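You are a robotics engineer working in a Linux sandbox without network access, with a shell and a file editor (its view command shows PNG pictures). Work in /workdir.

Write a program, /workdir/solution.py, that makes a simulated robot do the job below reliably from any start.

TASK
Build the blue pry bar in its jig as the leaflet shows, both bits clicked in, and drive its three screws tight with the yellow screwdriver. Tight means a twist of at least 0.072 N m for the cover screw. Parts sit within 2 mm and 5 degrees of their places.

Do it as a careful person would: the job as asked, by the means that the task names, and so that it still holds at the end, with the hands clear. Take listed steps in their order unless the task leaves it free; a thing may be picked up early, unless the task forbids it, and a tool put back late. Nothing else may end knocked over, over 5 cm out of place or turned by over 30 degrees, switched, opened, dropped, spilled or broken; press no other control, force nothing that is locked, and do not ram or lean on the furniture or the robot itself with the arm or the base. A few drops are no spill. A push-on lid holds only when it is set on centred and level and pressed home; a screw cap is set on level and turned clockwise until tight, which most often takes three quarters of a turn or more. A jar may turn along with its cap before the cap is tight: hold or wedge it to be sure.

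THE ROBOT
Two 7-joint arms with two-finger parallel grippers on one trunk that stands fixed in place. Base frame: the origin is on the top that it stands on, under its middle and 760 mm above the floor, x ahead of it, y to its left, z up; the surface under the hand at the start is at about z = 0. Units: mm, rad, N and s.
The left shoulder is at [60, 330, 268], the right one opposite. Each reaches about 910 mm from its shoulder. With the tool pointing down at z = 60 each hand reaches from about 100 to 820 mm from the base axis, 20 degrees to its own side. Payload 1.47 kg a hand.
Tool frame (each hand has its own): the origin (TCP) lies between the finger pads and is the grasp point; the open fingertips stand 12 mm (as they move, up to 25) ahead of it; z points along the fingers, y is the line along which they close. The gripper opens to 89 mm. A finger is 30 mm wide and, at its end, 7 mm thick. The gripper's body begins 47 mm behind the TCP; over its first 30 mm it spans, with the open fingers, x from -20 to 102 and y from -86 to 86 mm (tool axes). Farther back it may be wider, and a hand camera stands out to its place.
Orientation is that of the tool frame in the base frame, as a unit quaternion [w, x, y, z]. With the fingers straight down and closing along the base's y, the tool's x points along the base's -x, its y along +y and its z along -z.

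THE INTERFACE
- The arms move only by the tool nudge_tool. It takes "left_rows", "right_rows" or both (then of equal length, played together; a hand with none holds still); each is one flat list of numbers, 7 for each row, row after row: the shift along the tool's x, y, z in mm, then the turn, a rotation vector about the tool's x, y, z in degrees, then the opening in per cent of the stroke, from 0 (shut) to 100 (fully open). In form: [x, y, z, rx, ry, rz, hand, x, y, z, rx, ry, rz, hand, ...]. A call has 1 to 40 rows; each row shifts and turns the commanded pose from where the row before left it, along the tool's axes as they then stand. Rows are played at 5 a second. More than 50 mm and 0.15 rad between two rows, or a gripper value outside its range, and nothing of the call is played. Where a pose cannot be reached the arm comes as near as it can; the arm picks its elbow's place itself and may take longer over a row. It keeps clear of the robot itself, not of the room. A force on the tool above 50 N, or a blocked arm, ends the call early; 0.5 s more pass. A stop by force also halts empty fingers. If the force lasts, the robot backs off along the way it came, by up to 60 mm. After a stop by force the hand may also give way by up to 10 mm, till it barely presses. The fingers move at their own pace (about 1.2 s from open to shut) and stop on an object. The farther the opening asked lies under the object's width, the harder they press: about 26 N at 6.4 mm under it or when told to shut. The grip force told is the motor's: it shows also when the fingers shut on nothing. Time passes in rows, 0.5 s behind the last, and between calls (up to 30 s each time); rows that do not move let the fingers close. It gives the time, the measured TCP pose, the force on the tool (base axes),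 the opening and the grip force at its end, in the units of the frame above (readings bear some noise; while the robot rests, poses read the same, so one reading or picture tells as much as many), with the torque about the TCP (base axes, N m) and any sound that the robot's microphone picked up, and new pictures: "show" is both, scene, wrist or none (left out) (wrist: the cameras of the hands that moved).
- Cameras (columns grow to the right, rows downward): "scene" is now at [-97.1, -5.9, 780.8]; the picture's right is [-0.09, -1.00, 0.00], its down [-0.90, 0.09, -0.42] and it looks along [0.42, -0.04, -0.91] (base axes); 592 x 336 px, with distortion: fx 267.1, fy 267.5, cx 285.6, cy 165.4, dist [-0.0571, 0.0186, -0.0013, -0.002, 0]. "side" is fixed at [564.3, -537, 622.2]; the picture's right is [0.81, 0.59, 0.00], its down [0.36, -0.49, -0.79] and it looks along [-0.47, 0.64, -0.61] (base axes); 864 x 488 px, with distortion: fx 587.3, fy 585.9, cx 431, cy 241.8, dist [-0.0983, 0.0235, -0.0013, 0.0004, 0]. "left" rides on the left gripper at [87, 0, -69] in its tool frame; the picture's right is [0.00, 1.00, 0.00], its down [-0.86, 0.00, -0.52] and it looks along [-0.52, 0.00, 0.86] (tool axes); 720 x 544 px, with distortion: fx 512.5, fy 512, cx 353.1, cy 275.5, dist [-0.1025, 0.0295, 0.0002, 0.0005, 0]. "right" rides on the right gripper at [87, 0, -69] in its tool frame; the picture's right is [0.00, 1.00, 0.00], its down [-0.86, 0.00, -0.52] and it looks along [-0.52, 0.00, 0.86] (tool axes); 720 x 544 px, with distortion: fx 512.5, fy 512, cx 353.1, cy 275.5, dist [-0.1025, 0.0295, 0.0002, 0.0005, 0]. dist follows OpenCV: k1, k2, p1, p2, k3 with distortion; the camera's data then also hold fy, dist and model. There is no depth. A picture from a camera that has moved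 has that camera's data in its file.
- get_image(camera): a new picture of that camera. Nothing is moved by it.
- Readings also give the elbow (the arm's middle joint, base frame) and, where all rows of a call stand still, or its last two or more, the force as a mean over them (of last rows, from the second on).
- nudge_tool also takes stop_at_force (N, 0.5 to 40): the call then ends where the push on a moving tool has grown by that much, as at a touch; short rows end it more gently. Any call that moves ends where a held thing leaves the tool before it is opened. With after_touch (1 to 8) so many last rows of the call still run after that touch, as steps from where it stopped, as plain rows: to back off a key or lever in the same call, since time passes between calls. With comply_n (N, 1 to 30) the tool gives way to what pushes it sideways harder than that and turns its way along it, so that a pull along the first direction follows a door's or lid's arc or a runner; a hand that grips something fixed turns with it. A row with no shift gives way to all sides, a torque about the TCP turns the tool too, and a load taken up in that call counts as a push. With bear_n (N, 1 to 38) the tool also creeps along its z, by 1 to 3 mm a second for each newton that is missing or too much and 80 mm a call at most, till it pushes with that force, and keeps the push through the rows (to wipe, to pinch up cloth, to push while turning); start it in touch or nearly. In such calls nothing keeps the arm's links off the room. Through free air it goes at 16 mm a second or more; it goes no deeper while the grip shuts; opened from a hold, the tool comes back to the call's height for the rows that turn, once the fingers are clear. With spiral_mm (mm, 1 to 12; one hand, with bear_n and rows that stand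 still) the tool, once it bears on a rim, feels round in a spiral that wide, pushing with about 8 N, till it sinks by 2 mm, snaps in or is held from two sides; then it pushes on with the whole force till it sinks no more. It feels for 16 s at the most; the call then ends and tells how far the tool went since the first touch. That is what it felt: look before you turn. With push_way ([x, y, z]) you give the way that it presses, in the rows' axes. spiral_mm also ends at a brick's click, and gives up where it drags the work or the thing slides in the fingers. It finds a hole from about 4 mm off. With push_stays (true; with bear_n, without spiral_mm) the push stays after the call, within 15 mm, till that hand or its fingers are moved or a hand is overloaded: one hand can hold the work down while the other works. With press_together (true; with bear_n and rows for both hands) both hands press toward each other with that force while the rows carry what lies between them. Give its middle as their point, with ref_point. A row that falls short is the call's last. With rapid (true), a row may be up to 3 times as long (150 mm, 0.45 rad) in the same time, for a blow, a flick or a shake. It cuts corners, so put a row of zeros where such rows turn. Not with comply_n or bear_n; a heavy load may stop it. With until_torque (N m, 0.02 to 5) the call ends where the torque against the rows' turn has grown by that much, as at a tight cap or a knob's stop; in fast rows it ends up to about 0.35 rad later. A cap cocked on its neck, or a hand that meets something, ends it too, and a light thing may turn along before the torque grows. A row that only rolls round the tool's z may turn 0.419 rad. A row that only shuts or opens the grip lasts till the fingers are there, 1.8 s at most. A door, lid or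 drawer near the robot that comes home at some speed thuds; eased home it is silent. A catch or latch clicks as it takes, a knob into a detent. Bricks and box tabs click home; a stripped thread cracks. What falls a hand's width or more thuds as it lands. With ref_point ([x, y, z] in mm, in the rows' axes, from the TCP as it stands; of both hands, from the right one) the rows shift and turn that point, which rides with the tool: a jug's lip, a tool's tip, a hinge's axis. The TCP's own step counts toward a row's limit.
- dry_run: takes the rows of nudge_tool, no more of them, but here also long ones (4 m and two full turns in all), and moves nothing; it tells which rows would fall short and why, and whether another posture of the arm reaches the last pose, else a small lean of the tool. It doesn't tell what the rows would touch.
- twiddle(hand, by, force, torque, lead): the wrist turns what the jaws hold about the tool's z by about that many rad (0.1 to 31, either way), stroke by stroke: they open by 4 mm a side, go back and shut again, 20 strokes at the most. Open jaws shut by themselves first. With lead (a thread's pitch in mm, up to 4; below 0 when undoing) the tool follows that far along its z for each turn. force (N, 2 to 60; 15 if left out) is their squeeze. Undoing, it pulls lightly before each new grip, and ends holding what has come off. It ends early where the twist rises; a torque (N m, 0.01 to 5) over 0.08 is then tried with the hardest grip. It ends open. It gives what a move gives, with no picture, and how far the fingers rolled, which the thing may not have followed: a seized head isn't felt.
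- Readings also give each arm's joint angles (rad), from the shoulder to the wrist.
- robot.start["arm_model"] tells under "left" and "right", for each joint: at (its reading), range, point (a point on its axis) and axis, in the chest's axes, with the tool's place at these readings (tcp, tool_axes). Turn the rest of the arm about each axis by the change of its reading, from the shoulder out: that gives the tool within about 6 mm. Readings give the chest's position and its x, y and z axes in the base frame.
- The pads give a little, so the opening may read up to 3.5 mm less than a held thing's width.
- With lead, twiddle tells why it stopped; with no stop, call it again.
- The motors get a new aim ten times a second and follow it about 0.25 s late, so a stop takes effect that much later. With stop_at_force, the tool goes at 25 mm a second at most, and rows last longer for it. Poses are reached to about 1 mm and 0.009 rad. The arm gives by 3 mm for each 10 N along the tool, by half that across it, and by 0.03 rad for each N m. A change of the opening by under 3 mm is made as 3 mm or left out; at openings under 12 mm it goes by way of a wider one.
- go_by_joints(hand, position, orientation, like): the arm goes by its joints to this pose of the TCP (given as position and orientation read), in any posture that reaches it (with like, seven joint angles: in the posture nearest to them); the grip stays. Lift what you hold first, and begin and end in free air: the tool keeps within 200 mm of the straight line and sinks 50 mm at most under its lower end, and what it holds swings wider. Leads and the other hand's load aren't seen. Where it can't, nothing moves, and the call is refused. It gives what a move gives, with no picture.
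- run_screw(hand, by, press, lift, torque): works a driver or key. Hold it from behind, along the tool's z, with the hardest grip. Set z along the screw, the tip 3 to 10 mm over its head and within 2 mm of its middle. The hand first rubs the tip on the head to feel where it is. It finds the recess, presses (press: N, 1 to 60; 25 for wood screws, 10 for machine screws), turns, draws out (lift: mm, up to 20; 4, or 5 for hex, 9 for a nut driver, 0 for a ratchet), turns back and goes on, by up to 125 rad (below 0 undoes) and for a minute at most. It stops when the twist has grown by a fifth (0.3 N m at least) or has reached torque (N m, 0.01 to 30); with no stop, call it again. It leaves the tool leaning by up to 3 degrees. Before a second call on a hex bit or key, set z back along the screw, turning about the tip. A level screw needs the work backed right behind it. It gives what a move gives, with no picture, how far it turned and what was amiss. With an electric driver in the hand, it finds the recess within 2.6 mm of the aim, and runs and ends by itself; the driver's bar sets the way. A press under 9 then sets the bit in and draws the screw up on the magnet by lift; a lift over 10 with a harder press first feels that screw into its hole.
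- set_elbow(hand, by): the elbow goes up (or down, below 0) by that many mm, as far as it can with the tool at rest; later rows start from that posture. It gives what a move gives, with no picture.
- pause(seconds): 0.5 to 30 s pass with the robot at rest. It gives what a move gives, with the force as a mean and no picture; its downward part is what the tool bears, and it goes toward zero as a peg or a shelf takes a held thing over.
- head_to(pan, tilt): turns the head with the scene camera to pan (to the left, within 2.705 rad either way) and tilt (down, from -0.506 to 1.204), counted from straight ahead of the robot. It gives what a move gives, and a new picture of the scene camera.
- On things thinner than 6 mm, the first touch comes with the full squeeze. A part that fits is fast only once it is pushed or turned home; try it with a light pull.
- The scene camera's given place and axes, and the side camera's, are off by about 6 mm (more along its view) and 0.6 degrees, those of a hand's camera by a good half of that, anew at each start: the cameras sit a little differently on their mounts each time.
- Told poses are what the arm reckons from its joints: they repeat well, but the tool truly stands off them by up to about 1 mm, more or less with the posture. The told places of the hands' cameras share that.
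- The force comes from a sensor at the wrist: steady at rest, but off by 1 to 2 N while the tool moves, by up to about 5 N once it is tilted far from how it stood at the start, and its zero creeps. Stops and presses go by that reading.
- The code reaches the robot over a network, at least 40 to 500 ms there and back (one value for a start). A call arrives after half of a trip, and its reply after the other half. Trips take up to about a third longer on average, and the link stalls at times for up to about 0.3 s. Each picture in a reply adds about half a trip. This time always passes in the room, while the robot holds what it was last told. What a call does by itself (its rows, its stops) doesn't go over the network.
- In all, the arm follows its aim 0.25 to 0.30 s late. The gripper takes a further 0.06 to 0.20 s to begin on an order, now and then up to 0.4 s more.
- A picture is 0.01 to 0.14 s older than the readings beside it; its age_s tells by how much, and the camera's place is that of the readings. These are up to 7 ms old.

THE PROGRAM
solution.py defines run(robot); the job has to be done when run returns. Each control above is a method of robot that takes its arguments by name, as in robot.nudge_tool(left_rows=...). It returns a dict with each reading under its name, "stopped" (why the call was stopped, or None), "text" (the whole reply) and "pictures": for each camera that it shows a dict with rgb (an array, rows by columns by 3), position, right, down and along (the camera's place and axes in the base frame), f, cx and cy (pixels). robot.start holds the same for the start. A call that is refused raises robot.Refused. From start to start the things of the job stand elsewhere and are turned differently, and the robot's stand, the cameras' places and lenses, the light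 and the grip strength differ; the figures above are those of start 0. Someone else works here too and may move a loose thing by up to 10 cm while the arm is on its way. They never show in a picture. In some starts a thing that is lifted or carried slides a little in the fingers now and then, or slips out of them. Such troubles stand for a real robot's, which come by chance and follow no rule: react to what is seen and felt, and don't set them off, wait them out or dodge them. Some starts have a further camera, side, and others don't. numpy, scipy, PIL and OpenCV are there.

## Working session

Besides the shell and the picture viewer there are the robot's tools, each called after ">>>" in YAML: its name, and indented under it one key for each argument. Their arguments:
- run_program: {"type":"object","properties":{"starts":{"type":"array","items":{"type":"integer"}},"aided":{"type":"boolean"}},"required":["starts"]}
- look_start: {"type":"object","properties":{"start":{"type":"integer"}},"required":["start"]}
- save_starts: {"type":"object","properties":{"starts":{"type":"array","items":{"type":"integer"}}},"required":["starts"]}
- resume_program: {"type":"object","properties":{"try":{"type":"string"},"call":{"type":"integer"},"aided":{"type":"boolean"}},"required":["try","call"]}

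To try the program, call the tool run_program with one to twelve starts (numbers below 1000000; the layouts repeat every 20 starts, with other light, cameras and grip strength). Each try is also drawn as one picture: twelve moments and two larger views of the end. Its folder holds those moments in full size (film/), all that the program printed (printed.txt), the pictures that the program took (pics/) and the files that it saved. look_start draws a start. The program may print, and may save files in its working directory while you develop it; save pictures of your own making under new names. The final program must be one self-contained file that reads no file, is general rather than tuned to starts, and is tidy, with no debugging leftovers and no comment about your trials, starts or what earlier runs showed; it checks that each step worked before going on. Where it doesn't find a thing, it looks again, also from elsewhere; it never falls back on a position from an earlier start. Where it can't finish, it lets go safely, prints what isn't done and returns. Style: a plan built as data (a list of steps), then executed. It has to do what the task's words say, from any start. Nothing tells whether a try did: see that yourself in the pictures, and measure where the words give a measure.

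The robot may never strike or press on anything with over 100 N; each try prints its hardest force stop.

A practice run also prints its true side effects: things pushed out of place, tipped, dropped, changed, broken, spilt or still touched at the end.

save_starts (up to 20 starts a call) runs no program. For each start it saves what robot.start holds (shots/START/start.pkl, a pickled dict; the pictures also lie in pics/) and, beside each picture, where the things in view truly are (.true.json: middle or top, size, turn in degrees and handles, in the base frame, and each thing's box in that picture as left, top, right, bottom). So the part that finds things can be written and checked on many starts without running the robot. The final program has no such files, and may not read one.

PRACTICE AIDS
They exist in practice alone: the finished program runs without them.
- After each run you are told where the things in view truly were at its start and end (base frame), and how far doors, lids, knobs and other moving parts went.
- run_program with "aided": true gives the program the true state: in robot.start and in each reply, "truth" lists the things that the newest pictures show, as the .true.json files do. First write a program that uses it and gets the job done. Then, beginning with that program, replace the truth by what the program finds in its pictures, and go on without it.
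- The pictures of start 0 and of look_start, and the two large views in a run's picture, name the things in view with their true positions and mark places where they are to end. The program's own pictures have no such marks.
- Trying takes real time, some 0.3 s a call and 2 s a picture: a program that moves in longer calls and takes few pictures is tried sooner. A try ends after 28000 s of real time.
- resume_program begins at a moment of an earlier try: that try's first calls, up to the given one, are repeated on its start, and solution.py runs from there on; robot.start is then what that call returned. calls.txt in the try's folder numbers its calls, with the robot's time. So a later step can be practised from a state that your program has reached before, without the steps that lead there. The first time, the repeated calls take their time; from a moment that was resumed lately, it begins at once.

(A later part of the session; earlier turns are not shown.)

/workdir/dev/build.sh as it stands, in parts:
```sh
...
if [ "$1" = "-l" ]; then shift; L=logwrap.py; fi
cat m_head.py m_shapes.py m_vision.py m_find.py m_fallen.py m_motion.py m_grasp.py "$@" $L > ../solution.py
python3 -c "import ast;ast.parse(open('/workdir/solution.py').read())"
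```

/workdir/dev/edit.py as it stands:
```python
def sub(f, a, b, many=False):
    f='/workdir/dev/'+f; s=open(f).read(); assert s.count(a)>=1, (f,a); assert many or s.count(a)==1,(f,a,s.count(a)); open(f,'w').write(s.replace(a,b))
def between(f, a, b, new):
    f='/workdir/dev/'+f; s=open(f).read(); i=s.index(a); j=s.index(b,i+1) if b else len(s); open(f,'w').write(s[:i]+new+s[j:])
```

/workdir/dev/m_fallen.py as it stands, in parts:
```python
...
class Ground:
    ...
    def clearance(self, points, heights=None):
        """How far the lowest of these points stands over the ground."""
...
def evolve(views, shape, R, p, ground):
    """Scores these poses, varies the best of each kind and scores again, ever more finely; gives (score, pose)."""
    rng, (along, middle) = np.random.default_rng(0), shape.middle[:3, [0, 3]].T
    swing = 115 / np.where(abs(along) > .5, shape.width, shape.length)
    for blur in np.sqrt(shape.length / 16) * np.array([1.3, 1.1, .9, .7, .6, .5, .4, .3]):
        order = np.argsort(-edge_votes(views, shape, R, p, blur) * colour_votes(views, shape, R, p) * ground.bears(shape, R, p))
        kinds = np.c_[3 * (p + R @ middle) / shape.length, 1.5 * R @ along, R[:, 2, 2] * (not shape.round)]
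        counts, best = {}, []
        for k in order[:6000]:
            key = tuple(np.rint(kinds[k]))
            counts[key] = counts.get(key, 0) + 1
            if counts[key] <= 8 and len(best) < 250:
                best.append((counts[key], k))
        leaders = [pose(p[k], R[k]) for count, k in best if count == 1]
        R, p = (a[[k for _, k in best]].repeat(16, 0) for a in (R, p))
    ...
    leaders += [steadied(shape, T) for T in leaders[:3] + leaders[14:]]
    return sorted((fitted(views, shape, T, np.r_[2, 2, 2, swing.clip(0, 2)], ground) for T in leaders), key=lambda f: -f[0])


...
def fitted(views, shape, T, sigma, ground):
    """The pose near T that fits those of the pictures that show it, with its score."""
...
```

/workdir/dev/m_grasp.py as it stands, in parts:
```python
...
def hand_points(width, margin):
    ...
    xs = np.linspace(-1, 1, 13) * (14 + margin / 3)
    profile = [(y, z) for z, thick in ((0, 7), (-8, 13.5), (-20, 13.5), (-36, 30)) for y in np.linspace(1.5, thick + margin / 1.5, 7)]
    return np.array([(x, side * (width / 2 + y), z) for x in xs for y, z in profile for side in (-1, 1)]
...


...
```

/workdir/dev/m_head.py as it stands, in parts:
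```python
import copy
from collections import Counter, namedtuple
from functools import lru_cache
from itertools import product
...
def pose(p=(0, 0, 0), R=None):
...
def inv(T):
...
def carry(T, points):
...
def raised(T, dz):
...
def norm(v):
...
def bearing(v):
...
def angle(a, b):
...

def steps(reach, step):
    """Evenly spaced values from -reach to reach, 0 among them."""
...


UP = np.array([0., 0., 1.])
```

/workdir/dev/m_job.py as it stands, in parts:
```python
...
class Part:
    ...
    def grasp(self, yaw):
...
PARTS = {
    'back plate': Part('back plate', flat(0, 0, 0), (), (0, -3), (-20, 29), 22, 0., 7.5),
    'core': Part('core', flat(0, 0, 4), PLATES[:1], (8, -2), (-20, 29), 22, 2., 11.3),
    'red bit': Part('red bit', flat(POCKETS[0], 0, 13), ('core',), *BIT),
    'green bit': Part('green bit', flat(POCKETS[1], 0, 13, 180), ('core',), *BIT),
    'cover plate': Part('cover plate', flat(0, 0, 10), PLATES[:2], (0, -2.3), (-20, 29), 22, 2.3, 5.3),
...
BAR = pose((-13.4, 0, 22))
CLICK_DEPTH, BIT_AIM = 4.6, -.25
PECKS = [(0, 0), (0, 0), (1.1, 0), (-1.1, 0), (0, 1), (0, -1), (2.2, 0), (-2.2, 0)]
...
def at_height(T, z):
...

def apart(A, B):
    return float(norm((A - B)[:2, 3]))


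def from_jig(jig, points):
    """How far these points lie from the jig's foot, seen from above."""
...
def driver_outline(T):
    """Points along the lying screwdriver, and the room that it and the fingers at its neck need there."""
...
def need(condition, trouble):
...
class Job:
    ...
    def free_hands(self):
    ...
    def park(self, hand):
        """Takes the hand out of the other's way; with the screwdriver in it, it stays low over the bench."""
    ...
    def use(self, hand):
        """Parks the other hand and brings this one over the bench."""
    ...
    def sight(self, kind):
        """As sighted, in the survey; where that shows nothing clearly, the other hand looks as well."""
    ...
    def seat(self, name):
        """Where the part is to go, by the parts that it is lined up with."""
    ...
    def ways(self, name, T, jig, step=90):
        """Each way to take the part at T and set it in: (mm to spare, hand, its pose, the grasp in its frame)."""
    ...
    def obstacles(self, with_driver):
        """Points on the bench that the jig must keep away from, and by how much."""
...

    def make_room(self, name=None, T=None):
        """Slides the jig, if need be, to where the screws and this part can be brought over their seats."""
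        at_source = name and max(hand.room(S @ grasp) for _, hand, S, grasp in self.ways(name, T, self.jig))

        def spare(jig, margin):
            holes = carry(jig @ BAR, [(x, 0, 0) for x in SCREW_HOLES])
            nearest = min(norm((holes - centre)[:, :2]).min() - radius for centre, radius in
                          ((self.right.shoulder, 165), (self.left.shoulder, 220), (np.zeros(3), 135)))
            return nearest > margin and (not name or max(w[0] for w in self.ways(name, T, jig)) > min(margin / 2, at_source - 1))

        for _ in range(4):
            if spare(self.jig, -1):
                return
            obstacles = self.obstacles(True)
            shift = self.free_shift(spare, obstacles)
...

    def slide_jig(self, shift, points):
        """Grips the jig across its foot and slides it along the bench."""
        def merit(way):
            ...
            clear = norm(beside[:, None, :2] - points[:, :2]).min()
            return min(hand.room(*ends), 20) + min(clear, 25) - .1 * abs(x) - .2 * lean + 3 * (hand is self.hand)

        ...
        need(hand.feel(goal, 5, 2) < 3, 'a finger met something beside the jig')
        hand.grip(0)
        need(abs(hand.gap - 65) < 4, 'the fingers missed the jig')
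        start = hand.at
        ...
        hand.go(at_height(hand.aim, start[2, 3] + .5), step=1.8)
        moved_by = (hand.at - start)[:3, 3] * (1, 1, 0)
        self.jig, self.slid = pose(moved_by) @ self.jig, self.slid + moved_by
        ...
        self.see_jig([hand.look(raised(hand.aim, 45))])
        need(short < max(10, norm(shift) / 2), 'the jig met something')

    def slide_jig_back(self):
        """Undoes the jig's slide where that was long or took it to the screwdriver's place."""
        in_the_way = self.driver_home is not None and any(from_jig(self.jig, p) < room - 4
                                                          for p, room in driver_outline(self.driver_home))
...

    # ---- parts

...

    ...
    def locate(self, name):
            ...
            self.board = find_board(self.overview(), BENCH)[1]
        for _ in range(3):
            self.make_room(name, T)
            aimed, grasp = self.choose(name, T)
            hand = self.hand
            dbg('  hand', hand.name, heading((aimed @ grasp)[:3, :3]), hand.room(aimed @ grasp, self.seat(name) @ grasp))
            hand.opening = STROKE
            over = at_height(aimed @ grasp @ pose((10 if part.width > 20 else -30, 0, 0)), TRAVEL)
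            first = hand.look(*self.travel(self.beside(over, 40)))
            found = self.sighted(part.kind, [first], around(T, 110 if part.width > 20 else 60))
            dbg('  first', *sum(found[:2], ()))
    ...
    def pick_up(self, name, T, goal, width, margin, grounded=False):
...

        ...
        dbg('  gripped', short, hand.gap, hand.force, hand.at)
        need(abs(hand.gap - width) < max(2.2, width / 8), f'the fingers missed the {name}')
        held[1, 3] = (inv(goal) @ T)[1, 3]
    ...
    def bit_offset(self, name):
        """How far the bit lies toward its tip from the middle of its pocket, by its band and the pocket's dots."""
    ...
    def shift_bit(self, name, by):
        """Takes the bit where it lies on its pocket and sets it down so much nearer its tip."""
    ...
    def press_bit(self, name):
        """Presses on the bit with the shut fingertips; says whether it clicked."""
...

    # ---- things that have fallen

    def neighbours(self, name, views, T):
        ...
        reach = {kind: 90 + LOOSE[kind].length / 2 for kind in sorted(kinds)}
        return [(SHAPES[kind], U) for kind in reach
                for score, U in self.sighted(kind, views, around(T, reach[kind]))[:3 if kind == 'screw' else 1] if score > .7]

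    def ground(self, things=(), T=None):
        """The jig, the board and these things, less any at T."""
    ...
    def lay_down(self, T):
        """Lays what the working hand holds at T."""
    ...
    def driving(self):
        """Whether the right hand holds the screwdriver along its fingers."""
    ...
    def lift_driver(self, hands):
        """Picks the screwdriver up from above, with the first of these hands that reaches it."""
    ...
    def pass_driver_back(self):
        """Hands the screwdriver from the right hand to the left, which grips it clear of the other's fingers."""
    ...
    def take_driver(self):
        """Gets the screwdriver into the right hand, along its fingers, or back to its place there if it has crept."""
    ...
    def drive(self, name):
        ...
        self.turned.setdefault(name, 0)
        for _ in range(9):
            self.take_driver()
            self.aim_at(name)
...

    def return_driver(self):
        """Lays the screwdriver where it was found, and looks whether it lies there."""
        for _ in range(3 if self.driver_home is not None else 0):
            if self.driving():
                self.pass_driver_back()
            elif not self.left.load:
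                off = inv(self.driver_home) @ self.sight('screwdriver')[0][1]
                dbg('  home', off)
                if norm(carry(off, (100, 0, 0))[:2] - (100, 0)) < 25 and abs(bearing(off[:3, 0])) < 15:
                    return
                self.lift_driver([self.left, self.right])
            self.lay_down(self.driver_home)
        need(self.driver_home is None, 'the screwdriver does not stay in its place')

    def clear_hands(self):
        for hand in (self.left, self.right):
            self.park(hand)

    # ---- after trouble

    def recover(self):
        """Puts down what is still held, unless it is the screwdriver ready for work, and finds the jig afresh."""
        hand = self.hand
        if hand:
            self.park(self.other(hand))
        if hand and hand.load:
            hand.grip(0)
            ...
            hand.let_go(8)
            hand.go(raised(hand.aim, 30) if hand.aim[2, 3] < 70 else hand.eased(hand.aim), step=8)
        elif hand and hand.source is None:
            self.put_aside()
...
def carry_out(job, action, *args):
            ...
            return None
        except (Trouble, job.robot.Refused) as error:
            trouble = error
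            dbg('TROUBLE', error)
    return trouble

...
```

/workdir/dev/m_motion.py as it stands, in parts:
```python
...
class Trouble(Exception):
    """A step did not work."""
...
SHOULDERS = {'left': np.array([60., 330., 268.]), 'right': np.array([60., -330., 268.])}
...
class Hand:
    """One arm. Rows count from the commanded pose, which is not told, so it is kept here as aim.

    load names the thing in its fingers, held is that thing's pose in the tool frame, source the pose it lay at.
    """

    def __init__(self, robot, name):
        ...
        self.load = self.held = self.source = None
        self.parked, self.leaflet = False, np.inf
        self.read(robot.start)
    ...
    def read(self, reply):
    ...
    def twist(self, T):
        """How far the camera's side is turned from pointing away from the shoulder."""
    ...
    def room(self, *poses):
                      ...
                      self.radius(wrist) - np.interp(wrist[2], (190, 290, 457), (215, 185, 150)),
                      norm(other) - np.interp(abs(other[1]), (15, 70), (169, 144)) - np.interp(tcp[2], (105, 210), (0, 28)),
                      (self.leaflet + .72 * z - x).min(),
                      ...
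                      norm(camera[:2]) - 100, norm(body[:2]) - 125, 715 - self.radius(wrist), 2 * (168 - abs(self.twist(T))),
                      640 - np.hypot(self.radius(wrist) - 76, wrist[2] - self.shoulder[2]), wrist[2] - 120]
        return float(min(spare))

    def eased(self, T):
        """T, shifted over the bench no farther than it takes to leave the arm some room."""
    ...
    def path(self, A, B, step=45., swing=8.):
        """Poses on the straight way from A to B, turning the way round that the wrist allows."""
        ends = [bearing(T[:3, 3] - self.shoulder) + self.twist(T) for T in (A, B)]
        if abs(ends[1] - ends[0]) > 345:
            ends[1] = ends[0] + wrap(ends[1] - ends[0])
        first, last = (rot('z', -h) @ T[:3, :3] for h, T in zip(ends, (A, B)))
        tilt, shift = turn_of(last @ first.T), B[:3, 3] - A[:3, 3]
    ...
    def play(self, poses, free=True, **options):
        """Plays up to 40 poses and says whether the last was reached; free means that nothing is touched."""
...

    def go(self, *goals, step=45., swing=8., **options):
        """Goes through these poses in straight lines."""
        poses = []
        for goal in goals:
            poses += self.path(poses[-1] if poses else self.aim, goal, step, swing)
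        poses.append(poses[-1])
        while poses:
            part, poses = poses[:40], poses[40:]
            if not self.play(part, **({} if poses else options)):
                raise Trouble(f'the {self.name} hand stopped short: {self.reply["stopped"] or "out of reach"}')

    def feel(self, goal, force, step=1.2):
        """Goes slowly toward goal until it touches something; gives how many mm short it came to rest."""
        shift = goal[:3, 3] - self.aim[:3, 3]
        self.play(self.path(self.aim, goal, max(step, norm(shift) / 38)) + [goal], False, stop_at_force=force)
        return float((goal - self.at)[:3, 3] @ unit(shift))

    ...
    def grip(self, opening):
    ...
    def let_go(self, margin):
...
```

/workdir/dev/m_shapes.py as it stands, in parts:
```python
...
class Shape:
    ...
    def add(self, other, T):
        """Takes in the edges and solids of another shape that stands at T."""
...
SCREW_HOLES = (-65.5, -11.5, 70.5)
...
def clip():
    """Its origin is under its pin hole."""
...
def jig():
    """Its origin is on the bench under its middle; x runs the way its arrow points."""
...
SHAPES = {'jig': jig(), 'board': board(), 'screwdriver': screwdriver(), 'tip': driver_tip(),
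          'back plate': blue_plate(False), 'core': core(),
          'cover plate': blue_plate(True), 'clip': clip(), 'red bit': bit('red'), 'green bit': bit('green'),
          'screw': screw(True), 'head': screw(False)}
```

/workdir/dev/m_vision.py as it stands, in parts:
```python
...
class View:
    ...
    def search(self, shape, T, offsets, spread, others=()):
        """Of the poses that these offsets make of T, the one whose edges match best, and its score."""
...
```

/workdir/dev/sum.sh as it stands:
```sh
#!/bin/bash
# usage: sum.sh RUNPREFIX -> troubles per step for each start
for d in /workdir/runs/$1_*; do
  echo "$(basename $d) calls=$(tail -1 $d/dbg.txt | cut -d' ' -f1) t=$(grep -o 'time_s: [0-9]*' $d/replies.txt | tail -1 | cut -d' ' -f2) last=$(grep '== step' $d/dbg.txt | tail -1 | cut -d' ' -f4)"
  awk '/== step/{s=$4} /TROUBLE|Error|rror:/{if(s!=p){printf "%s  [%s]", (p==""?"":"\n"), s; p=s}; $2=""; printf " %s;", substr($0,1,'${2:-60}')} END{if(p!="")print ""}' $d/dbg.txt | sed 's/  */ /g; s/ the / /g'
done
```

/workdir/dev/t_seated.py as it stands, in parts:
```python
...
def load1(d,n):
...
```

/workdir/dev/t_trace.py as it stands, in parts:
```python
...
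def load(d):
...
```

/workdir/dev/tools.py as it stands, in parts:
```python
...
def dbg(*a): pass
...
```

```bash
cd /workdir && dev/sum.sh 037 70 | cut -c1-700
```

```text
037_start402 calls=#642 t=2265 last=22
 [8] #115 red bit does not click in;
 [11] #172 left hand stopped short: stopped in row 7 (left hand): h;
 [19] #460 front screw does not come tight; #467 right hand stopped short: stopped in row 6 (right hand): the;
 [20] #597 jig met something;
037_start404 calls=#412 t=1428 last=22
037_start410 calls= t=1196 last=17
 [3] #25 a finger met something at screwdriver;
 [5] #94 back plate is not where it was; #104 back plate is not where it was; #134 a finger met something at back plate;
 [12] #298 jig met something; #329 left hand stopped short: out of reach;
 [14] #360 left hand stopped short: out of reach; #377 left hand stopped short: out of reach; #394 left hand stopped short: out of reach; #396 left hand stopped short: out of reach; #398 left hand stopped short: out of reach; #400 left hand stopped short: out of reach; #402 left hand stopped short: out of reach; #404 left hand stopped short: out of reach;
 [15] #406 left hand stopped short: out of reach; #408 left hand stopped short: out of reach; #410 left hand stopped short: out of reach; #412 left hand stopped short: out of reach; #414 left hand stopped short: out of reach; #416 left hand stopped short: out of reach; #418 left hand stopped short: out of reach; #420 left hand stopped short: out of reach;
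 [16] #421 left hand stopped short: out of reach; #422 left hand stopped short: out of reach; #423 left hand stopped short: out of reach; #424 left hand stopped short: out of reach; #425 left hand stopped short: out of reach; #426 left hand stopped short: out of reach; #427 left hand stopped short: out of reach; #428 left hand stopped short: out of reach;
 [17] AttributeError: object has no attribute 'held';
037_start412 calls=#466 t=1540 last=22
 [16] #237 front screw is not in its seat;
037_start414 calls=#519 t=1690 last=20
 [16] #170 right hand stopped short: stopped in row 6 (right hand): the; #194 right hand stopped short: stopped in row 14 (right hand): th; #220 fingers missed front screw; #270 fingers missed front screw; #337 fingers missed front screw; #407 front screw lies where fingers cannot take it; #441 fingers missed front screw; #512 front screw lies where fingers cannot take it;
037_start415 calls=#515 t=1945 last=22
 [17] #337 rear screw does not come tight;
 [20] #464 jig met something; #481 jig met something;
037_start418 calls=#416 t=1214 last=20
 [16] #192 front screw is not in its seat; #223 fingers missed front screw; #254 fingers missed front screw; #285 fingers missed front screw; #316 fingers missed front screw; #347 fingers missed front screw; #378 fingers missed front screw; #409 fingers missed front screw;
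037_start419 calls=#429 t=1482 last=22
 [11] #114 cover plate is not in its seat;
 [12] #154 clip does not go into its seat; #195 clip does not go into its seat;
```

```bash
cd /workdir && grep -h "  press" runs/03[237]_*/dbg.txt | sed 's/stopped in row.*got//' | cut -c1-110 | awk '{k=$NF; c[k]++; if (c[k]<=12) print}' | sort -k14 | head -30; grep -n "board" -A22 dev/m_shapes.py | sed -n 1,50p; cat dev/lay.py | head -40
```

```text
#101   press [-0.4, 0.9, 1.5] [0.9 -0.6 4.4|0.1 -0.2 -0.0]  False
#102   press [-3.9, 13.2, 22.1] [1.4 -0.8 4.8|0.1 -0.2 -0.0] None False
#110   press [1.0, 0.2, 2.2] [-1.2 -0.6 5.5|-0.0 -0.1 0.1]  True
#112   press [-0.3, -0.1, 2.7] [0.9 0.8 5.2|-0.1 0.1 0.1]  True
#112   press [-0.3, 3.9, 10.3] [1.0 -0.9 5.9|0.0 -0.1 0.2] None True
#112   press [-1.4, 2.7, 9.7] [0.4 0.5 6.5|0.1 0.1 0.0] None True
#113   press [-0.2, 0.5, 1.2] [0.5 0.0 4.5|0.1 0.1 0.0]  False
#114   press [-2.8, 9.1, 20.7] [1.4 -0.2 4.9|0.2 0.4 0.0] None False
#127   press [-0.8, 4.3, 11.1] [-0.7 1.4 5.5|-0.2 -0.1 0.0] None True
#132   press [-2.2, 3.9, 11.1] [1.0 0.3 6.0|0.1 0.0 0.0] None True
#137   press [-0.7, 0.0, 3.1] [0.6 0.7 5.3|0.1 -0.0 0.0]  True
#162   press [-1.2, 3.8, 9.7] [1.1 -0.5 5.8|-0.1 0.5 0.3] None True
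#66   press [-0.8, -0.4, 2.5] [0.5 0.5 5.5|0.1 0.1 0.4]  True
#80   press [-1.5, 3.2, 9.6] [1.2 -0.3 5.9|-0.0 -0.1 0.2] None True
#85   press [-0.2, 3.2, 11.2] [1.3 -0.5 5.6|0.1 0.1 0.1] None True
#87   press [-1.3, 3.3, 9.8] [1.0 0.4 6.2|-0.1 -0.0 0.1] None True
203:def board():
204-    """Its origin is on the bench under its middle; x runs along the row of small parts, toward the screws' tubes."""
205-    s = Shape()
206-    s.outline(box(-115, 115, -85, 85), 8, step=4.)
207-    s.prism(box(-115, 115, -85, 85), 0, 8)
208-    rests = [(x, y, 4, 15, 19) for x in (-66, 54) for y in (-21, 21, 63)]
209-    for x, y, dx, dy, top in rests + [(-75, -63, 29, 4, 16), (-22, -63, 8.5, 3, 16), (11.5, -63, 8.5, 3, 16)]:
210-        s.outline(box(x - dx, x + dx, y - dy, y + dy), 16, step=3.)
211-        s.prism(box(x - dx, x + dx, y - dy, y + dy), 8, 16)
212-        for side in (-1, 1) if top > 16 else ():
213-            s.prism(box(x - dx, x + dx, y + 12 * side, y + dy * side), 16, top)
214-    for tube in TUBES:
215-        s.lathe([(8, 4), (22, 4)], pose(tube), sides=12, marks=(22,), step=3.)
216-    s.paint('wood', np.arange(-108, 109, 36), [-78, -44, 0, 80], 8)
217-    s.paint('not wood', np.arange(-108, 109, 36), [-94, 94], 8)
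218-    s.paint('not wood', [-124, 124], np.arange(-75, 76, 30), 8)
219-    return s
220-
221-
222-def screwdriver():
223-    """Its origin is the middle of its butt; x runs to its tip. The handle is a rounded square."""
224-    s = Shape()
225-    s.lathe([(104, 2.8), (200, 2.8), (DRIVER_LENGTH, .5)], ALONG_X, sides=16)
--
263:SHAPES = {'jig': jig(), 'board': board(), 'screwdriver': screwdriver(), 'tip': driver_tip(),
264-          'back plate': blue_plate(False), 'core': core(),
265-          'cover plate': blue_plate(True), 'clip': clip(), 'red bit': bit('red'), 'green bit': bit('green'),
266-          'screw': screw(True), 'head': screw(False)}
exec(open('/workdir/dev/tools.py').read())
def alltruth(k):
    out=[]
    for f in glob.glob('/workdir/shots/%d/pics/*.true.json'%k):
        for t in json.load(open(f))['things']:
            if not any(u['name']==t['name'] and norm(np.array(u['centre'])-t['centre'])<3 for u in out): out.append(t)
    d=RUNS[k]
    tr=json.load(open(d+'/truth.json'))
    for f in sorted(glob.glob(d+'/v*.pkl')): tr+=pickle.load(open(f,'rb')).get('truth') or []
    for t in tr:
        if not any(u['name']==t['name'] and norm(np.array(u['centre'])-t['centre'])<5 for u in out): out.append(t)
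    return out
if __name__=='__main__':
    L=[alltruth(k) for k in range(20)]
    pickle.dump(L,open('/workdir/dev/layouts.pkl','wb'))
    ims=[]
    for k,tr in enumerate(L):
        s=.38; im=np.full((200,400,3),255,np.uint8)
        f=lambda p:(int(200-p[1]*s),int(190-p[0]*s))
        for c in [(60,330),(60,-330)]:
            cv2.circle(im,f(c),int(63*s),(0,0,0),1); cv2.circle(im,f(c),int(185*s),(255,150,150),1)
        cv2.circle(im,f((0,0)),int(45*s),(0,0,0),1); cv2.circle(im,f((0,0)),int(128*s),(255,150,150),1)
        for t in tr:
            if 'size' not in t: continue
            T=flat(*t['centre'],t['yaw']); a,b=t['size'][0]/2,t['size'][1]/2
            col=(0,0,255) if 'plate' in t['name'] else (255,0,0) if 'jig' in t['name'] else (200,150,0) if 'driver' in t['name'] else (255,0,255) if 'screw' in t['name'] else (90,90,90)
            cv2.polylines(im,[np.array([f(p) for p in carry(T,[(*q,0) for q in box(-a,a,-b,b)])])],True,col,1)
            if 'jig' in t['name']:
                for x in SCREW_HOLES: cv2.circle(im,f(carry(T@BAR,(x,0,0))),2,(255,0,0),-1)
            if t['name']=='pry bar core':
                cv2.polylines(im,[np.array([f(p) for p in carry(T,[(*q,0) for q in box(-104,126,-107,57)])])],True,(0,160,0),1)
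        cv2.putText(im,str(k),(5,195),0,.6,(0,0,0),1); cv2.rectangle(im,(0,0),(399,199),(200,200,200))
        ims.append(im)
    tile(ims,4)
```

```bash
cd /workdir && cat > /tmp/fix1.py <<'EOF'
exec(open('/workdir/dev/edit.py').read())
sub('m_head.py', "import copy\n", "import copy\nimport re\n")
# ---- motion
sub('m_motion.py', "    load names the thing in its fingers, held is that thing's pose in the tool frame, source the pose it lay at.\n",
    "    load names the thing in its fingers, held is that thing's pose in the tool frame, source the pose it lay at.\n    barred are the poses that the arm has fallen short of.\n")
sub('m_motion.py', "self.parked, self.leaflet = False, np.inf", "self.parked, self.leaflet, self.barred = False, np.inf, []")
sub('m_motion.py', "norm(other) - np.interp(abs(other[1]), (15, 70), (169, 144)) - np.interp(tcp[2], (105, 210), (0, 28)),",
    "norm(other) - np.interp(self.side * other[1], (-32, 0, 15, 70), (186, 169, 169, 144)) - np.interp(tcp[2], (105, 210), (0, 28)),")
sub('m_motion.py', "wrist[2] - 120]\n", "wrist[2] - 120]\n            spare += [apart(T, B) + .2 * abs(T - B)[2, 3] + angle(T[:3, 0], B[:3, 0]) / 3 - 20 for B in self.barred]\n")
sub('m_motion.py', """        ends = [bearing(T[:3, 3] - self.shoulder) + self.twist(T) for T in (A, B)]
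""", """        ends = [bearing(T[:3, 3] - self.shoulder) + self.twist(T) for T in (A, B)]
        if A is self.aim:
            ends[0] += 360 * round((self.side * np.degrees(self.joints[6]) - self.twist(A)) / 360)
""")
between('m_motion.py', "    def go(self", "    def feel(self", '''    def go(self, *goals, step=45., swing=8., **options):
        """Goes through these poses in straight lines; where the arm falls short, it notes that and backs out a little."""
        poses = [self.aim]
        for goal in goals:
            poses += self.path(poses[-1], goal, step, swing)
        poses.append(poses[-1])
        for first in range(1, len(poses), 40):
            if not self.play(poses[first:first + 40], **(options if first + 40 >= len(poses) else {})):
                why, short = self.reply['stopped'], re.search(r'out of reach\\D*(\\d+)', self.reply['text'])
                if short and not why:
                    row = first + int(short[1]) - 1
                    self.barred.append(poses[row])
                    self.play(self.path(self.aim, poses[row - 1]) + poses[:row][::-1][:4])
                raise Trouble(f'the {self.name} hand stopped short: {why or "out of reach"}')

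''')
sub('m_job.py', '''def apart(A, B):
    return float(norm((A - B)[:2, 3]))


''', '')
sub('m_head.py', "def steps(reach", '''def apart(A, B):
    return float(norm((A - B)[:2, 3]))


def steps(reach''')
# ---- room at the jig
between('m_job.py', "    def make_room(self", "        for _ in range(4):\n            if spare", '''    def make_room(self, name=None, T=None):
        """Slides the jig, if need be, to where the parts, and the one at T as it lies, can be brought over their seats."""
        at_source = name and max(hand.room(S @ grasp) for _, hand, S, grasp in self.ways(name, T, self.jig))

        def spare(jig, margin):
            holes = carry(jig @ BAR, [(x, 0, 0) for x in SCREW_HOLES])
            nearest = min(norm((holes - centre)[:, :2]).min() - radius for centre, radius in
                          ((self.right.shoulder, 165), (self.left.shoulder, 220), (np.zeros(3), 135)))
            return (nearest > margin
                    and all(max(way[0] for way in self.ways(other, jig @ BAR @ part.seat, jig, 360)) > margin / 2
                            for other, part in PARTS.items() if other not in self.built)
                    and (not name or max(way[0] for way in self.ways(name, T, jig)) > min(margin / 2, at_source - 1)))

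''')
sub('m_job.py', "- .2 * lean + 3 * (hand is self.hand)", "- .2 * lean + 10 * (hand is self.right)")
between('m_job.py', "        hand.grip(0)\n        need(abs(hand.gap - 65)", "        moved_by = ", '''        unloaded = hand.force[2]
        hand.grip(0)
        need(abs(hand.gap - 65) < 4, 'the fingers missed the jig')
        start = hand.at
        for rise in (3.5, 1.5, 1.5, 1.5):
            hand.go(raised(hand.aim, rise), step=1.8)
            dbg('  lifted', unloaded - hand.force[2], (hand.at - start)[2, 3])
            if unloaded - hand.force[2] > 8 or (hand.at - start)[2, 3] > 1.5:
                break
        for _ in range(4):
            before, rest = hand.at, (shift - (hand.at - start)[:3, 3]) * (1, 1, 0)
            hand.feel(pose(rest) @ hand.aim, 25, 2.5)
            dbg('  slid', rest, (hand.at - start)[:3, 3], hand.force, hand.gap, bool(hand.reply['stopped']))
            if apart(hand.at, pose(shift) @ start) < 4 or apart(hand.at, before) < 1.5:
                break
        hand.go(pose(((hand.at - hand.aim)[:3, 3]) * (1, 1, 0)) @ at_height(hand.aim, start[2, 3] + .5), step=1.8)
''')
sub('m_job.py', "        need(short < max(10, norm(shift) / 2), 'the jig met something')\n", "")
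between('m_job.py', "        in_the_way = self.driver_home", "    # ---- parts", '''        for _ in range(3):
            in_the_way = self.driver_home is not None and any(from_jig(self.jig, p) < room - 4
                                                              for p, room in driver_outline(self.driver_home))
            if norm(self.slid) < (12 if in_the_way else 35):
                return
            self.slide_jig(-self.slid, self.obstacles(not self.right.load)[0])
        raise Trouble('the jig does not slide')

''')
# ---- click
between('m_job.py', "        for _ in range(4):\n            off = self.bit_offset", "    # ---- things that have fallen", '''        for aim in (BIT_AIM, BIT_AIM - .3, BIT_AIM - .3):
            for _ in range(4):
                off = self.bit_offset(name) - aim
                dbg('  offset', off)
                if -.8 < off < .4:
                    break
                self.shift_bit(name, -off)
            if self.press_bit(name):
                self.built[name] = inv(self.jig) @ raised(self.seat(name), -CLICK_DEPTH)
                return
        raise Trouble(f'the {name} does not click in')

''')
sub('m_job.py', "        for _ in range(9):\n            self.take_driver()", "        for _ in range(20):\n            self.take_driver()")
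# ---- grips
sub('m_job.py', "need(abs(hand.gap - width) < max(2.2, width / 8), f'the fingers missed the {name}')",
    "need(abs(hand.gap - width) < max(2.2, width / 8) and abs(hand.gap - TUBE_WIDTH) > .45, f'the fingers missed the {name}')")
sub('m_job.py', "CLICK_DEPTH, BIT_AIM = 4.6, -.25", "CLICK_DEPTH, BIT_AIM, TUBE_WIDTH = 4.6, -.25, 8.")
sub('m_grasp.py', "np.linspace(1.5, thick + margin / 1.5, 7)", "np.linspace(-1, thick + margin / 1.5, 8)")
sub('m_job.py', '''        return [(SHAPES[kind], U) for kind in reach
''', '''        ground = self.ground()
        return [(SHAPES[kind], raised(U, max(0, -ground.clearance(carry(U, SHAPES[kind].corners), ground.lowest)))) for kind in reach
''')
sub('m_fallen.py', '''    return sorted((fitted(views, shape, T, np.r_[2, 2, 2, swing.clip(0, 2)], ground) for T in leaders), key=lambda f: -f[0])
''', '''    sigma = np.r_[2, 2, 2, swing.clip(0, 2)]
    fits = sorted((fitted(views, shape, T, sigma, ground) for T in leaders), key=lambda f: -f[0])
    for _ in range(2):
        fits = sorted(fits + [fitted(views, shape, T, 2 * sigma, ground) for _, T in fits[:2]], key=lambda f: -f[0])
    return fits
''')
# ---- giving up
between('m_job.py', "    def return_driver(self)", "    # ---- after trouble", '''    def return_driver(self):
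        """Lays the screwdriver where it was found, and looks whether it lies there."""
        for _ in range(3 if self.driver_home is not None else 0):
            if self.driving():
                self.pass_driver_back()
            elif self.left.load != 'screwdriver':
                off = inv(self.driver_home) @ self.sight('screwdriver')[0][1]
                dbg('  home', off)
                if norm(carry(off, (100, 0, 0))[:2] - (100, 0)) < 25 and abs(bearing(off[:3, 0])) < 15:
                    return
                need(len(self.free_hands()) == 2, 'a hand is not free for the screwdriver')
                self.lift_driver([self.left, self.right])
            self.use(self.left if self.left.load else self.right)
            self.lay_down(self.driver_home)
        need(self.driver_home is None, 'the screwdriver does not stay in its place')

    def clear_hands(self):
        """Lowers whatever is still held till it rests, lets it go, and parks both hands."""
        for hand in (self.left, self.right):
            if hand.load:
                self.use(hand)
                hand.feel(at_height(hand.aim, 25), 3.5)
                hand.let_go(20)
            self.park(hand)

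''')
sub('m_job.py', "except (Trouble, job.robot.Refused) as error:", "except (Trouble, job.robot.Refused, ValueError, IndexError) as error:")
sub('m_job.py', "            dbg('TROUBLE', error)\n", "            dbg('TROUBLE', error, '' if isinstance(error, Trouble) else __import__('traceback').format_exc())\n")
EOF
python3 /tmp/fix1.py && dev/build.sh -l m_job.py && grep -n "def ways" -A8 dev/m_job.py && sed -n 1,40p dev/tools.py && cat dev/t_seated.py | head -40
```

```text
246:    def ways(self, name, T, jig, step=90):
247-        """Each way to take the part at T and set it in: (mm to spare, hand, its pose, the grasp in its frame)."""
248-        part = PARTS[name]
249-        sources = [flat(*T[:3, 3], yaw) for yaw in range(0, 360, step)] if part.kind == 'screw' else [levelled(T)]
250-        return [(hand.room(S @ grasp, jig @ BAR @ part.seat @ grasp), hand, S, grasp)
251-                for hand in (self.left, self.right) for S in sources for grasp in map(part.grasp, (0, 180))]
252-
253-    def obstacles(self, with_driver):
254-        """Points on the bench that the jig must keep away from, and by how much."""
import pickle,glob,os,sys,json,time
D='/workdir/dev/'
for m in ['m_head','m_shapes','m_vision','m_find','m_fallen','m_motion','m_grasp','m_job']:
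    if os.path.exists(D+m+'.py'): exec(compile(open(D+m+'.py').read(),D+m+'.py','exec'))
MOUNT0=pose((87,0,-69),rot('y',-31.17)@rot('z',90))
def told(p):
    U,_,Vt=np.linalg.svd(np.array([p['right'],p['down'],p['along']]).T); return pose(p['position'],U@Vt)
def oldview(f,cam=None,gap=88.9):
    r=pickle.load(open(f,'rb')); p=list(r['pictures'].values())[0]
    v=View(p,told(p)@inv(MOUNT0),gap,MOUNT0,np.zeros(2))
    if cam is not None: v.camera=cam
    return v
def overlay(v,items,scale=2,crop=None,gamma=1):
    im=cv2.resize((255*(v.rgb/255.)**gamma).astype(np.uint8),None,fx=scale,fy=scale,interpolation=cv2.INTER_CUBIC); allu=[]
    for k,(S,T) in enumerate(items):
        P,Tn=v.edges(S,T,[o for j,o in enumerate(items) if j!=k])
        if not len(P): continue
        uv,n=v.normals(T,P,Tn); a,st=v.seek(uv,n,2)
        for u,ok in zip(uv,(abs(a)<1)&(st>7)):
            cv2.circle(im,tuple(int(x) for x in np.round(((u+.5)*scale-.5)*16)),18,(0,255,0) if ok else (255,0,255),-1,cv2.LINE_AA,4)
        allu.append(uv)
    if crop is not None and allu:
        u=np.vstack(allu)*scale; c=(u.min(0)+u.max(0))/2; w,h=crop
        x0=int(np.clip(c[0]-w/2,0,max(0,im.shape[1]-w))); y0=int(np.clip(c[1]-h/2,0,max(0,im.shape[0]-h))); im=im[y0:y0+h,x0:x0+w]
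    return im
def tile(ims,cols,f='/tmp/a.png'):
    h=max(i.shape[0] for i in ims); w=max(i.shape[1] for i in ims); m=np.zeros((h*((len(ims)+cols-1)//cols),w*cols,3),np.uint8)
    for k,i in enumerate(ims): m[k//cols*h:k//cols*h+i.shape[0],k%cols*w:k%cols*w+i.shape[1]]=i
    cv2.imwrite(f,m[:,:,::-1])
def label(im,t):
    im=np.ascontiguousarray(im); cv2.putText(im,t,(4,14),0,.5,(255,255,255),1,cv2.LINE_AA); return im
def show(T): return '[%s | %s]'%(' '.join('%.2f'%x for x in T[:3,3]),' '.join('%.2f'%x for x in Rotation.from_matrix(T[:3,:3]).as_euler('xyz',degrees=True)))
def runviews(d):
    out=[]
    for f in sorted(glob.glob(d+'/v*.pkl')):
        r=pickle.load(open(f,'rb'))
        for c,p in r['pictures'].items():
            if c not in('left','right'): continue
            p=dict(p,rgb=cv2.imdecode(p['rgb'],1))
            w,x,y,z=r[c+'_orientation']; T=pose(r[c+'_position'],Rotation.from_quat([x,y,z,w]).as_matrix())
exec(open('/workdir/dev/tools.py').read())
import re
def load1(d,n):
    r=pickle.load(open(d+'/v%03d.pkl'%n,'rb')); c=list(r['pictures'])[0]; p=r['pictures'][c]; p=dict(p,rgb=cv2.imdecode(p['rgb'],1))
    w,x,y,z=r[c+'_orientation']; T=pose(r[c+'_position'],Rotation.from_quat([x,y,z,w]).as_matrix())
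    v=View(p,T,r[c+'_finger_gap'],r['mounts'][c],r['tints'][c]); v.reply=r; v.n=n; v.hand=c; return v
def jobof(v):
    j=Job.__new__(Job); vars(j).update(copy.deepcopy(v.reply['state']['job'])); return j
if __name__=='__main__' and len(sys.argv)>1:
  for d in sorted(glob.glob('/workdir/runs/%s_*'%sys.argv[1])):
    name=None
    for l in open(d+'/dbg.txt'):
        m=re.search(r"== step \d+ \('(.*)',\)",l)
        if m: name=m.group(1)
        if ' placed ' in l and name in PARTS and PARTS[name].width<10:
            n=int(l.split()[0][1:]); views=[load1(d,n-1),load1(d,n)]; j=jobof(views[1]); part=PARTS[name]
            try: j.see_jig(views,[(part.shape,j.seat(name))])
            except Trouble: continue
            rest=[(j.assembly(),j.jig)]
            sigma=(1.5,1.5,2,.01,.01,.01) if part.kind=='screw' else (1.5,1.5,2,1,1,2)
            T,share=max((refine(views,part.shape,raised(j.seat(name),dz),sigma,rest) for dz in (0,2,4)),key=lambda t:t[1])
            aw=[matches(v,part.shape,T,2,rest)[3] for v in views]; off=inv(j.seat(name))@T
            tn={'red bit':'red banded bit','green bit':'green banded bit'}.get(name,'cover screw')
            tr=[np.array(t['centre']) for t in views[1].reply.get('truth') or [] if t['name']==tn]
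            c=carry(j.seat(name),(0,0,8*(part.kind=='screw'))); e=min((t-c for t in tr),key=norm,default=np.full(3,99))
            print(d[-3:],n,name[:5],*['%d/%d'%((abs(a)<1).sum(),len(a)) for a in aw],'col %.2f %.2f'%tuple(colour_score(v,part.shape,T) for v in views),off[:3,3].round(1),'OK' if norm(e)<2.5 else 'no',e.round(0) if 2.5<norm(e)<30 else '')
```

```bash
cd /workdir && cat > /tmp/fix2.py <<'EOF'
exec(open('/workdir/dev/edit.py').read())
sub('m_motion.py', "        if A is self.aim:\n", "        if np.allclose(A[:3, :3], self.aim[:3, :3]):\n")
sub('m_job.py', "            hand.go(raised(hand.aim, 30) if hand.aim[2, 3] < 70 else hand.eased(hand.aim), step=8)\n",
 "            up = raised(hand.aim, 30 * (hand.aim[2, 3] < 70))\n            hand.go(up if hand.room(up) > -10 else hand.eased(up), step=8)\n")
EOF
python3 /tmp/fix2.py && cat > dev/t_twist.py <<'EOF'
exec(open('/workdir/dev/tools.py').read())
import re
class R: pass
out=[]
for d in sorted(glob.glob('/workdir/runs/03[2367]_*')):
    txt=open(d+'/replies.txt').read()
    for blk in re.split(r'\n(?=#\d+ )',txt):
        for name in ('left','right'):
            try:
                g=lambda k: json.loads(re.search(name+'_'+k+r': (\[.*?\])',blk)[1])
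                w,x,y,z=g('orientation'); T=pose(g('position'),Rotation.from_quat([x,y,z,w]).as_matrix()); J=g('joint angles')
            except TypeError: continue
            h=Hand.__new__(Hand); h.shoulder=SHOULDERS[name]; side=1 if name=='left' else -1
            out.append((side*np.degrees(J[6])-h.twist(T),angle(T[:3,2],-UP),h.twist(T),d[-12:],blk.split()[0],name))
a=np.array([o[:3] for o in out]); print(len(a),np.percentile(abs(a[:,0]),[50,90,99,99.9,100]))
seen=set()
for o in sorted(out,key=lambda o:-abs(o[0])):
    k=(o[3],o[5],round(o[0]/20))
    if k not in seen and len(seen)<14: seen.add(k); print(np.round(o[:3]),o[3:])
EOF
OMP_NUM_THREADS=1 timeout 300 python3 -u dev/t_twist.py
cat > dev/t_room.py <<'EOF'
exec(open('/workdir/dev/t_seated.py').read().split('if __name__')[0])
def dbg(*a): pass
for d in sys.argv[1:]:
    d=glob.glob('/workdir/runs/*_start'+d)[0]; st=pickle.load(open(d+'/state03.pkl','rb'))
    ns=sorted(int(f[-7:-4]) for f in glob.glob(d+'/v*.pkl')); ns=[n for n in ns if n<=st['call']][-3:]
    j=Job.__new__(Job); vars(j).update(st['job']); j.surveyed=[load1(d,n) for n in ns]
    for n in ('left','right'):
        h=Hand.__new__(Hand); vars(h).update(st['hands'][n]); h.barred=[]; setattr(j,n,h)
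    for v in j.surveyed: v.camera=v.tool@j.right.mount; v.tint=j.right.tint
    j.overview=lambda: j.surveyed; log=[]; ob=j.obstacles; aside=[]
    cache={}
    j.obstacles=lambda w: ob(w and not aside)
    j.set_driver_aside=lambda: (aside.append(1),log.append('aside'))
    def slide(s,p): j.jig=pose(s)@j.jig; log.append(s[:2].tolist())
    j.slide_jig=slide; t=time.process_time(); jig0=j.jig
    try: j.make_room()
    except Trouble as e: log.append(str(e))
    rooms=[[max(h.room(j.jig@BAR@p.seat@p.grasp(a)) for a in (0,180)) for h in (j.left,j.right)] for p in PARTS.values()]
    print(int(d.split('start')[1])%20,jig0[:2,3].round(),log,'%.1fs'%(time.process_time()-t),' '.join('%d/%d'%tuple(np.clip(r,-99,99)) for r in rooms))
EOF
OMP_NUM_THREADS=1 timeout 500 python3 -u dev/t_room.py 120 121 402 123 404 125 126 127 128 129 130 131 412 133 414 415 136 137 418 419
```

```text
16158 [  0.52781576  15.66778096  69.45783428 320.66729351 326.82713697]
[-327.    3.  180.] ('037_start419', '#342', 'right')
[ 325.    0. -167.] ('033_start132', '#1', 'right')
[-323.    0.  176.] ('032_start120', '#4', 'left')
[-323.    5.  163.] ('037_start415', '#263', 'right')
[-322.    1.  179.] ('037_start404', '#285', 'right')
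[-320.    4.  172.] ('037_start402', '#320', 'right')
[-319.    2.  173.] ('037_start412', '#300', 'right')
[155.  40.  10.] ('032_start123', '#262', 'right')
[134.  90.  34.] ('037_start412', '#267', 'right')
[-130.   93.  -34.] ('037_start412', '#276', 'left')
[-130.   94.  -34.] ('037_start404', '#257', 'left')
[125.  90.  42.] ('037_start412', '#273', 'right')
[-124.   93.  -37.] ('037_start412', '#269', 'left')
[-124.  116.  136.] ('032_start123', '#267', 'left')Traceback (most recent call last):
  File "/workdir/dev/t_room.py", line 16, in <module>
    try: j.make_room()
         ~~~~~~~~~~~^^
  File "/workdir/dev/m_job.py", line 288, in make_room
    if spare(self.jig, -1):
       ~~~~~^^^^^^^^^^^^^^
  File "/workdir/dev/m_job.py", line 279, in spare
    holes = carry(jig @ BAR, [(x, 0, 0) for x in SCREW_HOLES])
                  ~~~~^~~~~
ValueError: matmul: Input operand 0 does not have enough dimensions (has 0, gufunc core with signature (n?,k),(k,m?)->(n?,m?) requires 1)
```

```bash
cd /workdir && cat > /tmp/fix3.py <<'EOF'
exec(open('/workdir/dev/edit.py').read())
sub('m_motion.py', "360 * round((self.side * np.degrees(self.joints[6]) - self.twist(A)) / 360)", "360 * int((self.side * np.degrees(self.joints[6]) - self.twist(A)) / 270)")
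sub('t_room.py', "st=pickle.load(open(d+'/state03.pkl','rb'))", "st=next(s for s in (pickle.load(open(d+'/state%02d.pkl'%k,'rb')) for k in (3,4)) if s['job']['jig'] is not None)")
EOF
python3 /tmp/fix3.py; OMP_NUM_THREADS=1 timeout 500 python3 -u dev/t_room.py 120 121 402 123 404 125 126 127 128 129 130 410 131 412 133 414 415 136 137 418 419
```

```text
0 [ 197. -111.] [] 0.0s 69/77 67/70 68/73 61/37 69/79 99/99 99/99 71/93 57/11
1 [ 236. -200.] [] 0.0s 71/33 69/29 69/31 58/11 71/35 84/64 96/83 74/45 46/1
2 [ 196. -254.] [[36.0, 28.0]] 3.1s 61/14 59/10 60/13 43/-3 61/16 70/43 79/61 63/25 23/-11
3 [ 195. -148.] [] 0.0s 58/43 55/38 55/40 41/14 58/46 82/80 77/77 65/57 36/-2
4 [ 183. -247.] ['aside', [56.0, 0.0]] 8.0s 59/9 56/7 56/9 35/-4 59/12 71/36 72/53 65/20 16/-8
5 [ 212. -198.] [] 0.0s 57/14 56/11 57/13 42/-4 57/17 68/45 79/64 59/26 31/-13
6 [ 235. -249.] [] 0.0s 55/5 51/2 52/5 30/-8 55/7 68/31 74/48 60/15 12/-12
7 [ 207. -150.] [] 0.0s 50/49 44/43 45/46 27/15 50/52 81/90 99/99 58/64 24/-5
8 [ 218. -177.] [] 0.0s 80/30 77/28 77/30 67/20 80/33 98/53 87/67 85/39 64/18
9 [ 236. -201.] [] 0.0s 70/32 69/28 69/31 58/11 70/35 83/64 95/83 73/44 46/0
10 [ 166. -279.] ['aside', [84.0, 8.0]] 9.3s 41/2 46/5 46/6 63/16 41/5 26/5 7/9 35/6 73/28
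10 [ 168. -281.] ['there is no room to work at the jig'] 6.4s -44/-79 -39/-76 -40/-74 -12/-59 -44/-76 -58/-76 -65/-70 -52/-76 2/-42
11 [ 236. -224.] [] 0.0s 54/4 58/9 58/11 66/32 54/7 29/-8 11/-14 48/3 74/52
12 [ 187. -252.] ['aside', [48.0, 12.0]] 8.2s 59/9 55/6 55/8 36/-6 59/11 69/36 77/53 65/19 16/-11
13 [ 236. -150.] [] 0.0s 87/67 84/62 84/65 71/40 87/69 99/99 99/99 93/80 66/25
14 [ 254. -176.] [] 0.0s 99/61 99/57 99/60 89/42 99/63 99/90 99/99 99/72 78/33
15 [ 148. -192.] [[40.0, 40.0]] 2.9s 47/35 43/30 44/33 29/5 47/38 73/74 74/74 54/50 23/-12
16 [ 192. -172.] [] 0.0s 59/9 60/12 60/13 71/24 59/11 56/10 58/13 57/12 76/37
17 [ 235. -198.] [] 0.0s 70/33 68/29 68/31 58/11 70/35 83/65 95/84 73/45 46/0
18 [ 220. -266.] [[24.0, 0.0]] 3.3s 42/0 45/1 44/3 52/5 42/3 32/12 11/20 38/6 58/12
19 [ 188. -123.] [] 0.0s 99/51 99/51 99/53 69/51 99/53 99/64 99/74 99/58 42/42
```

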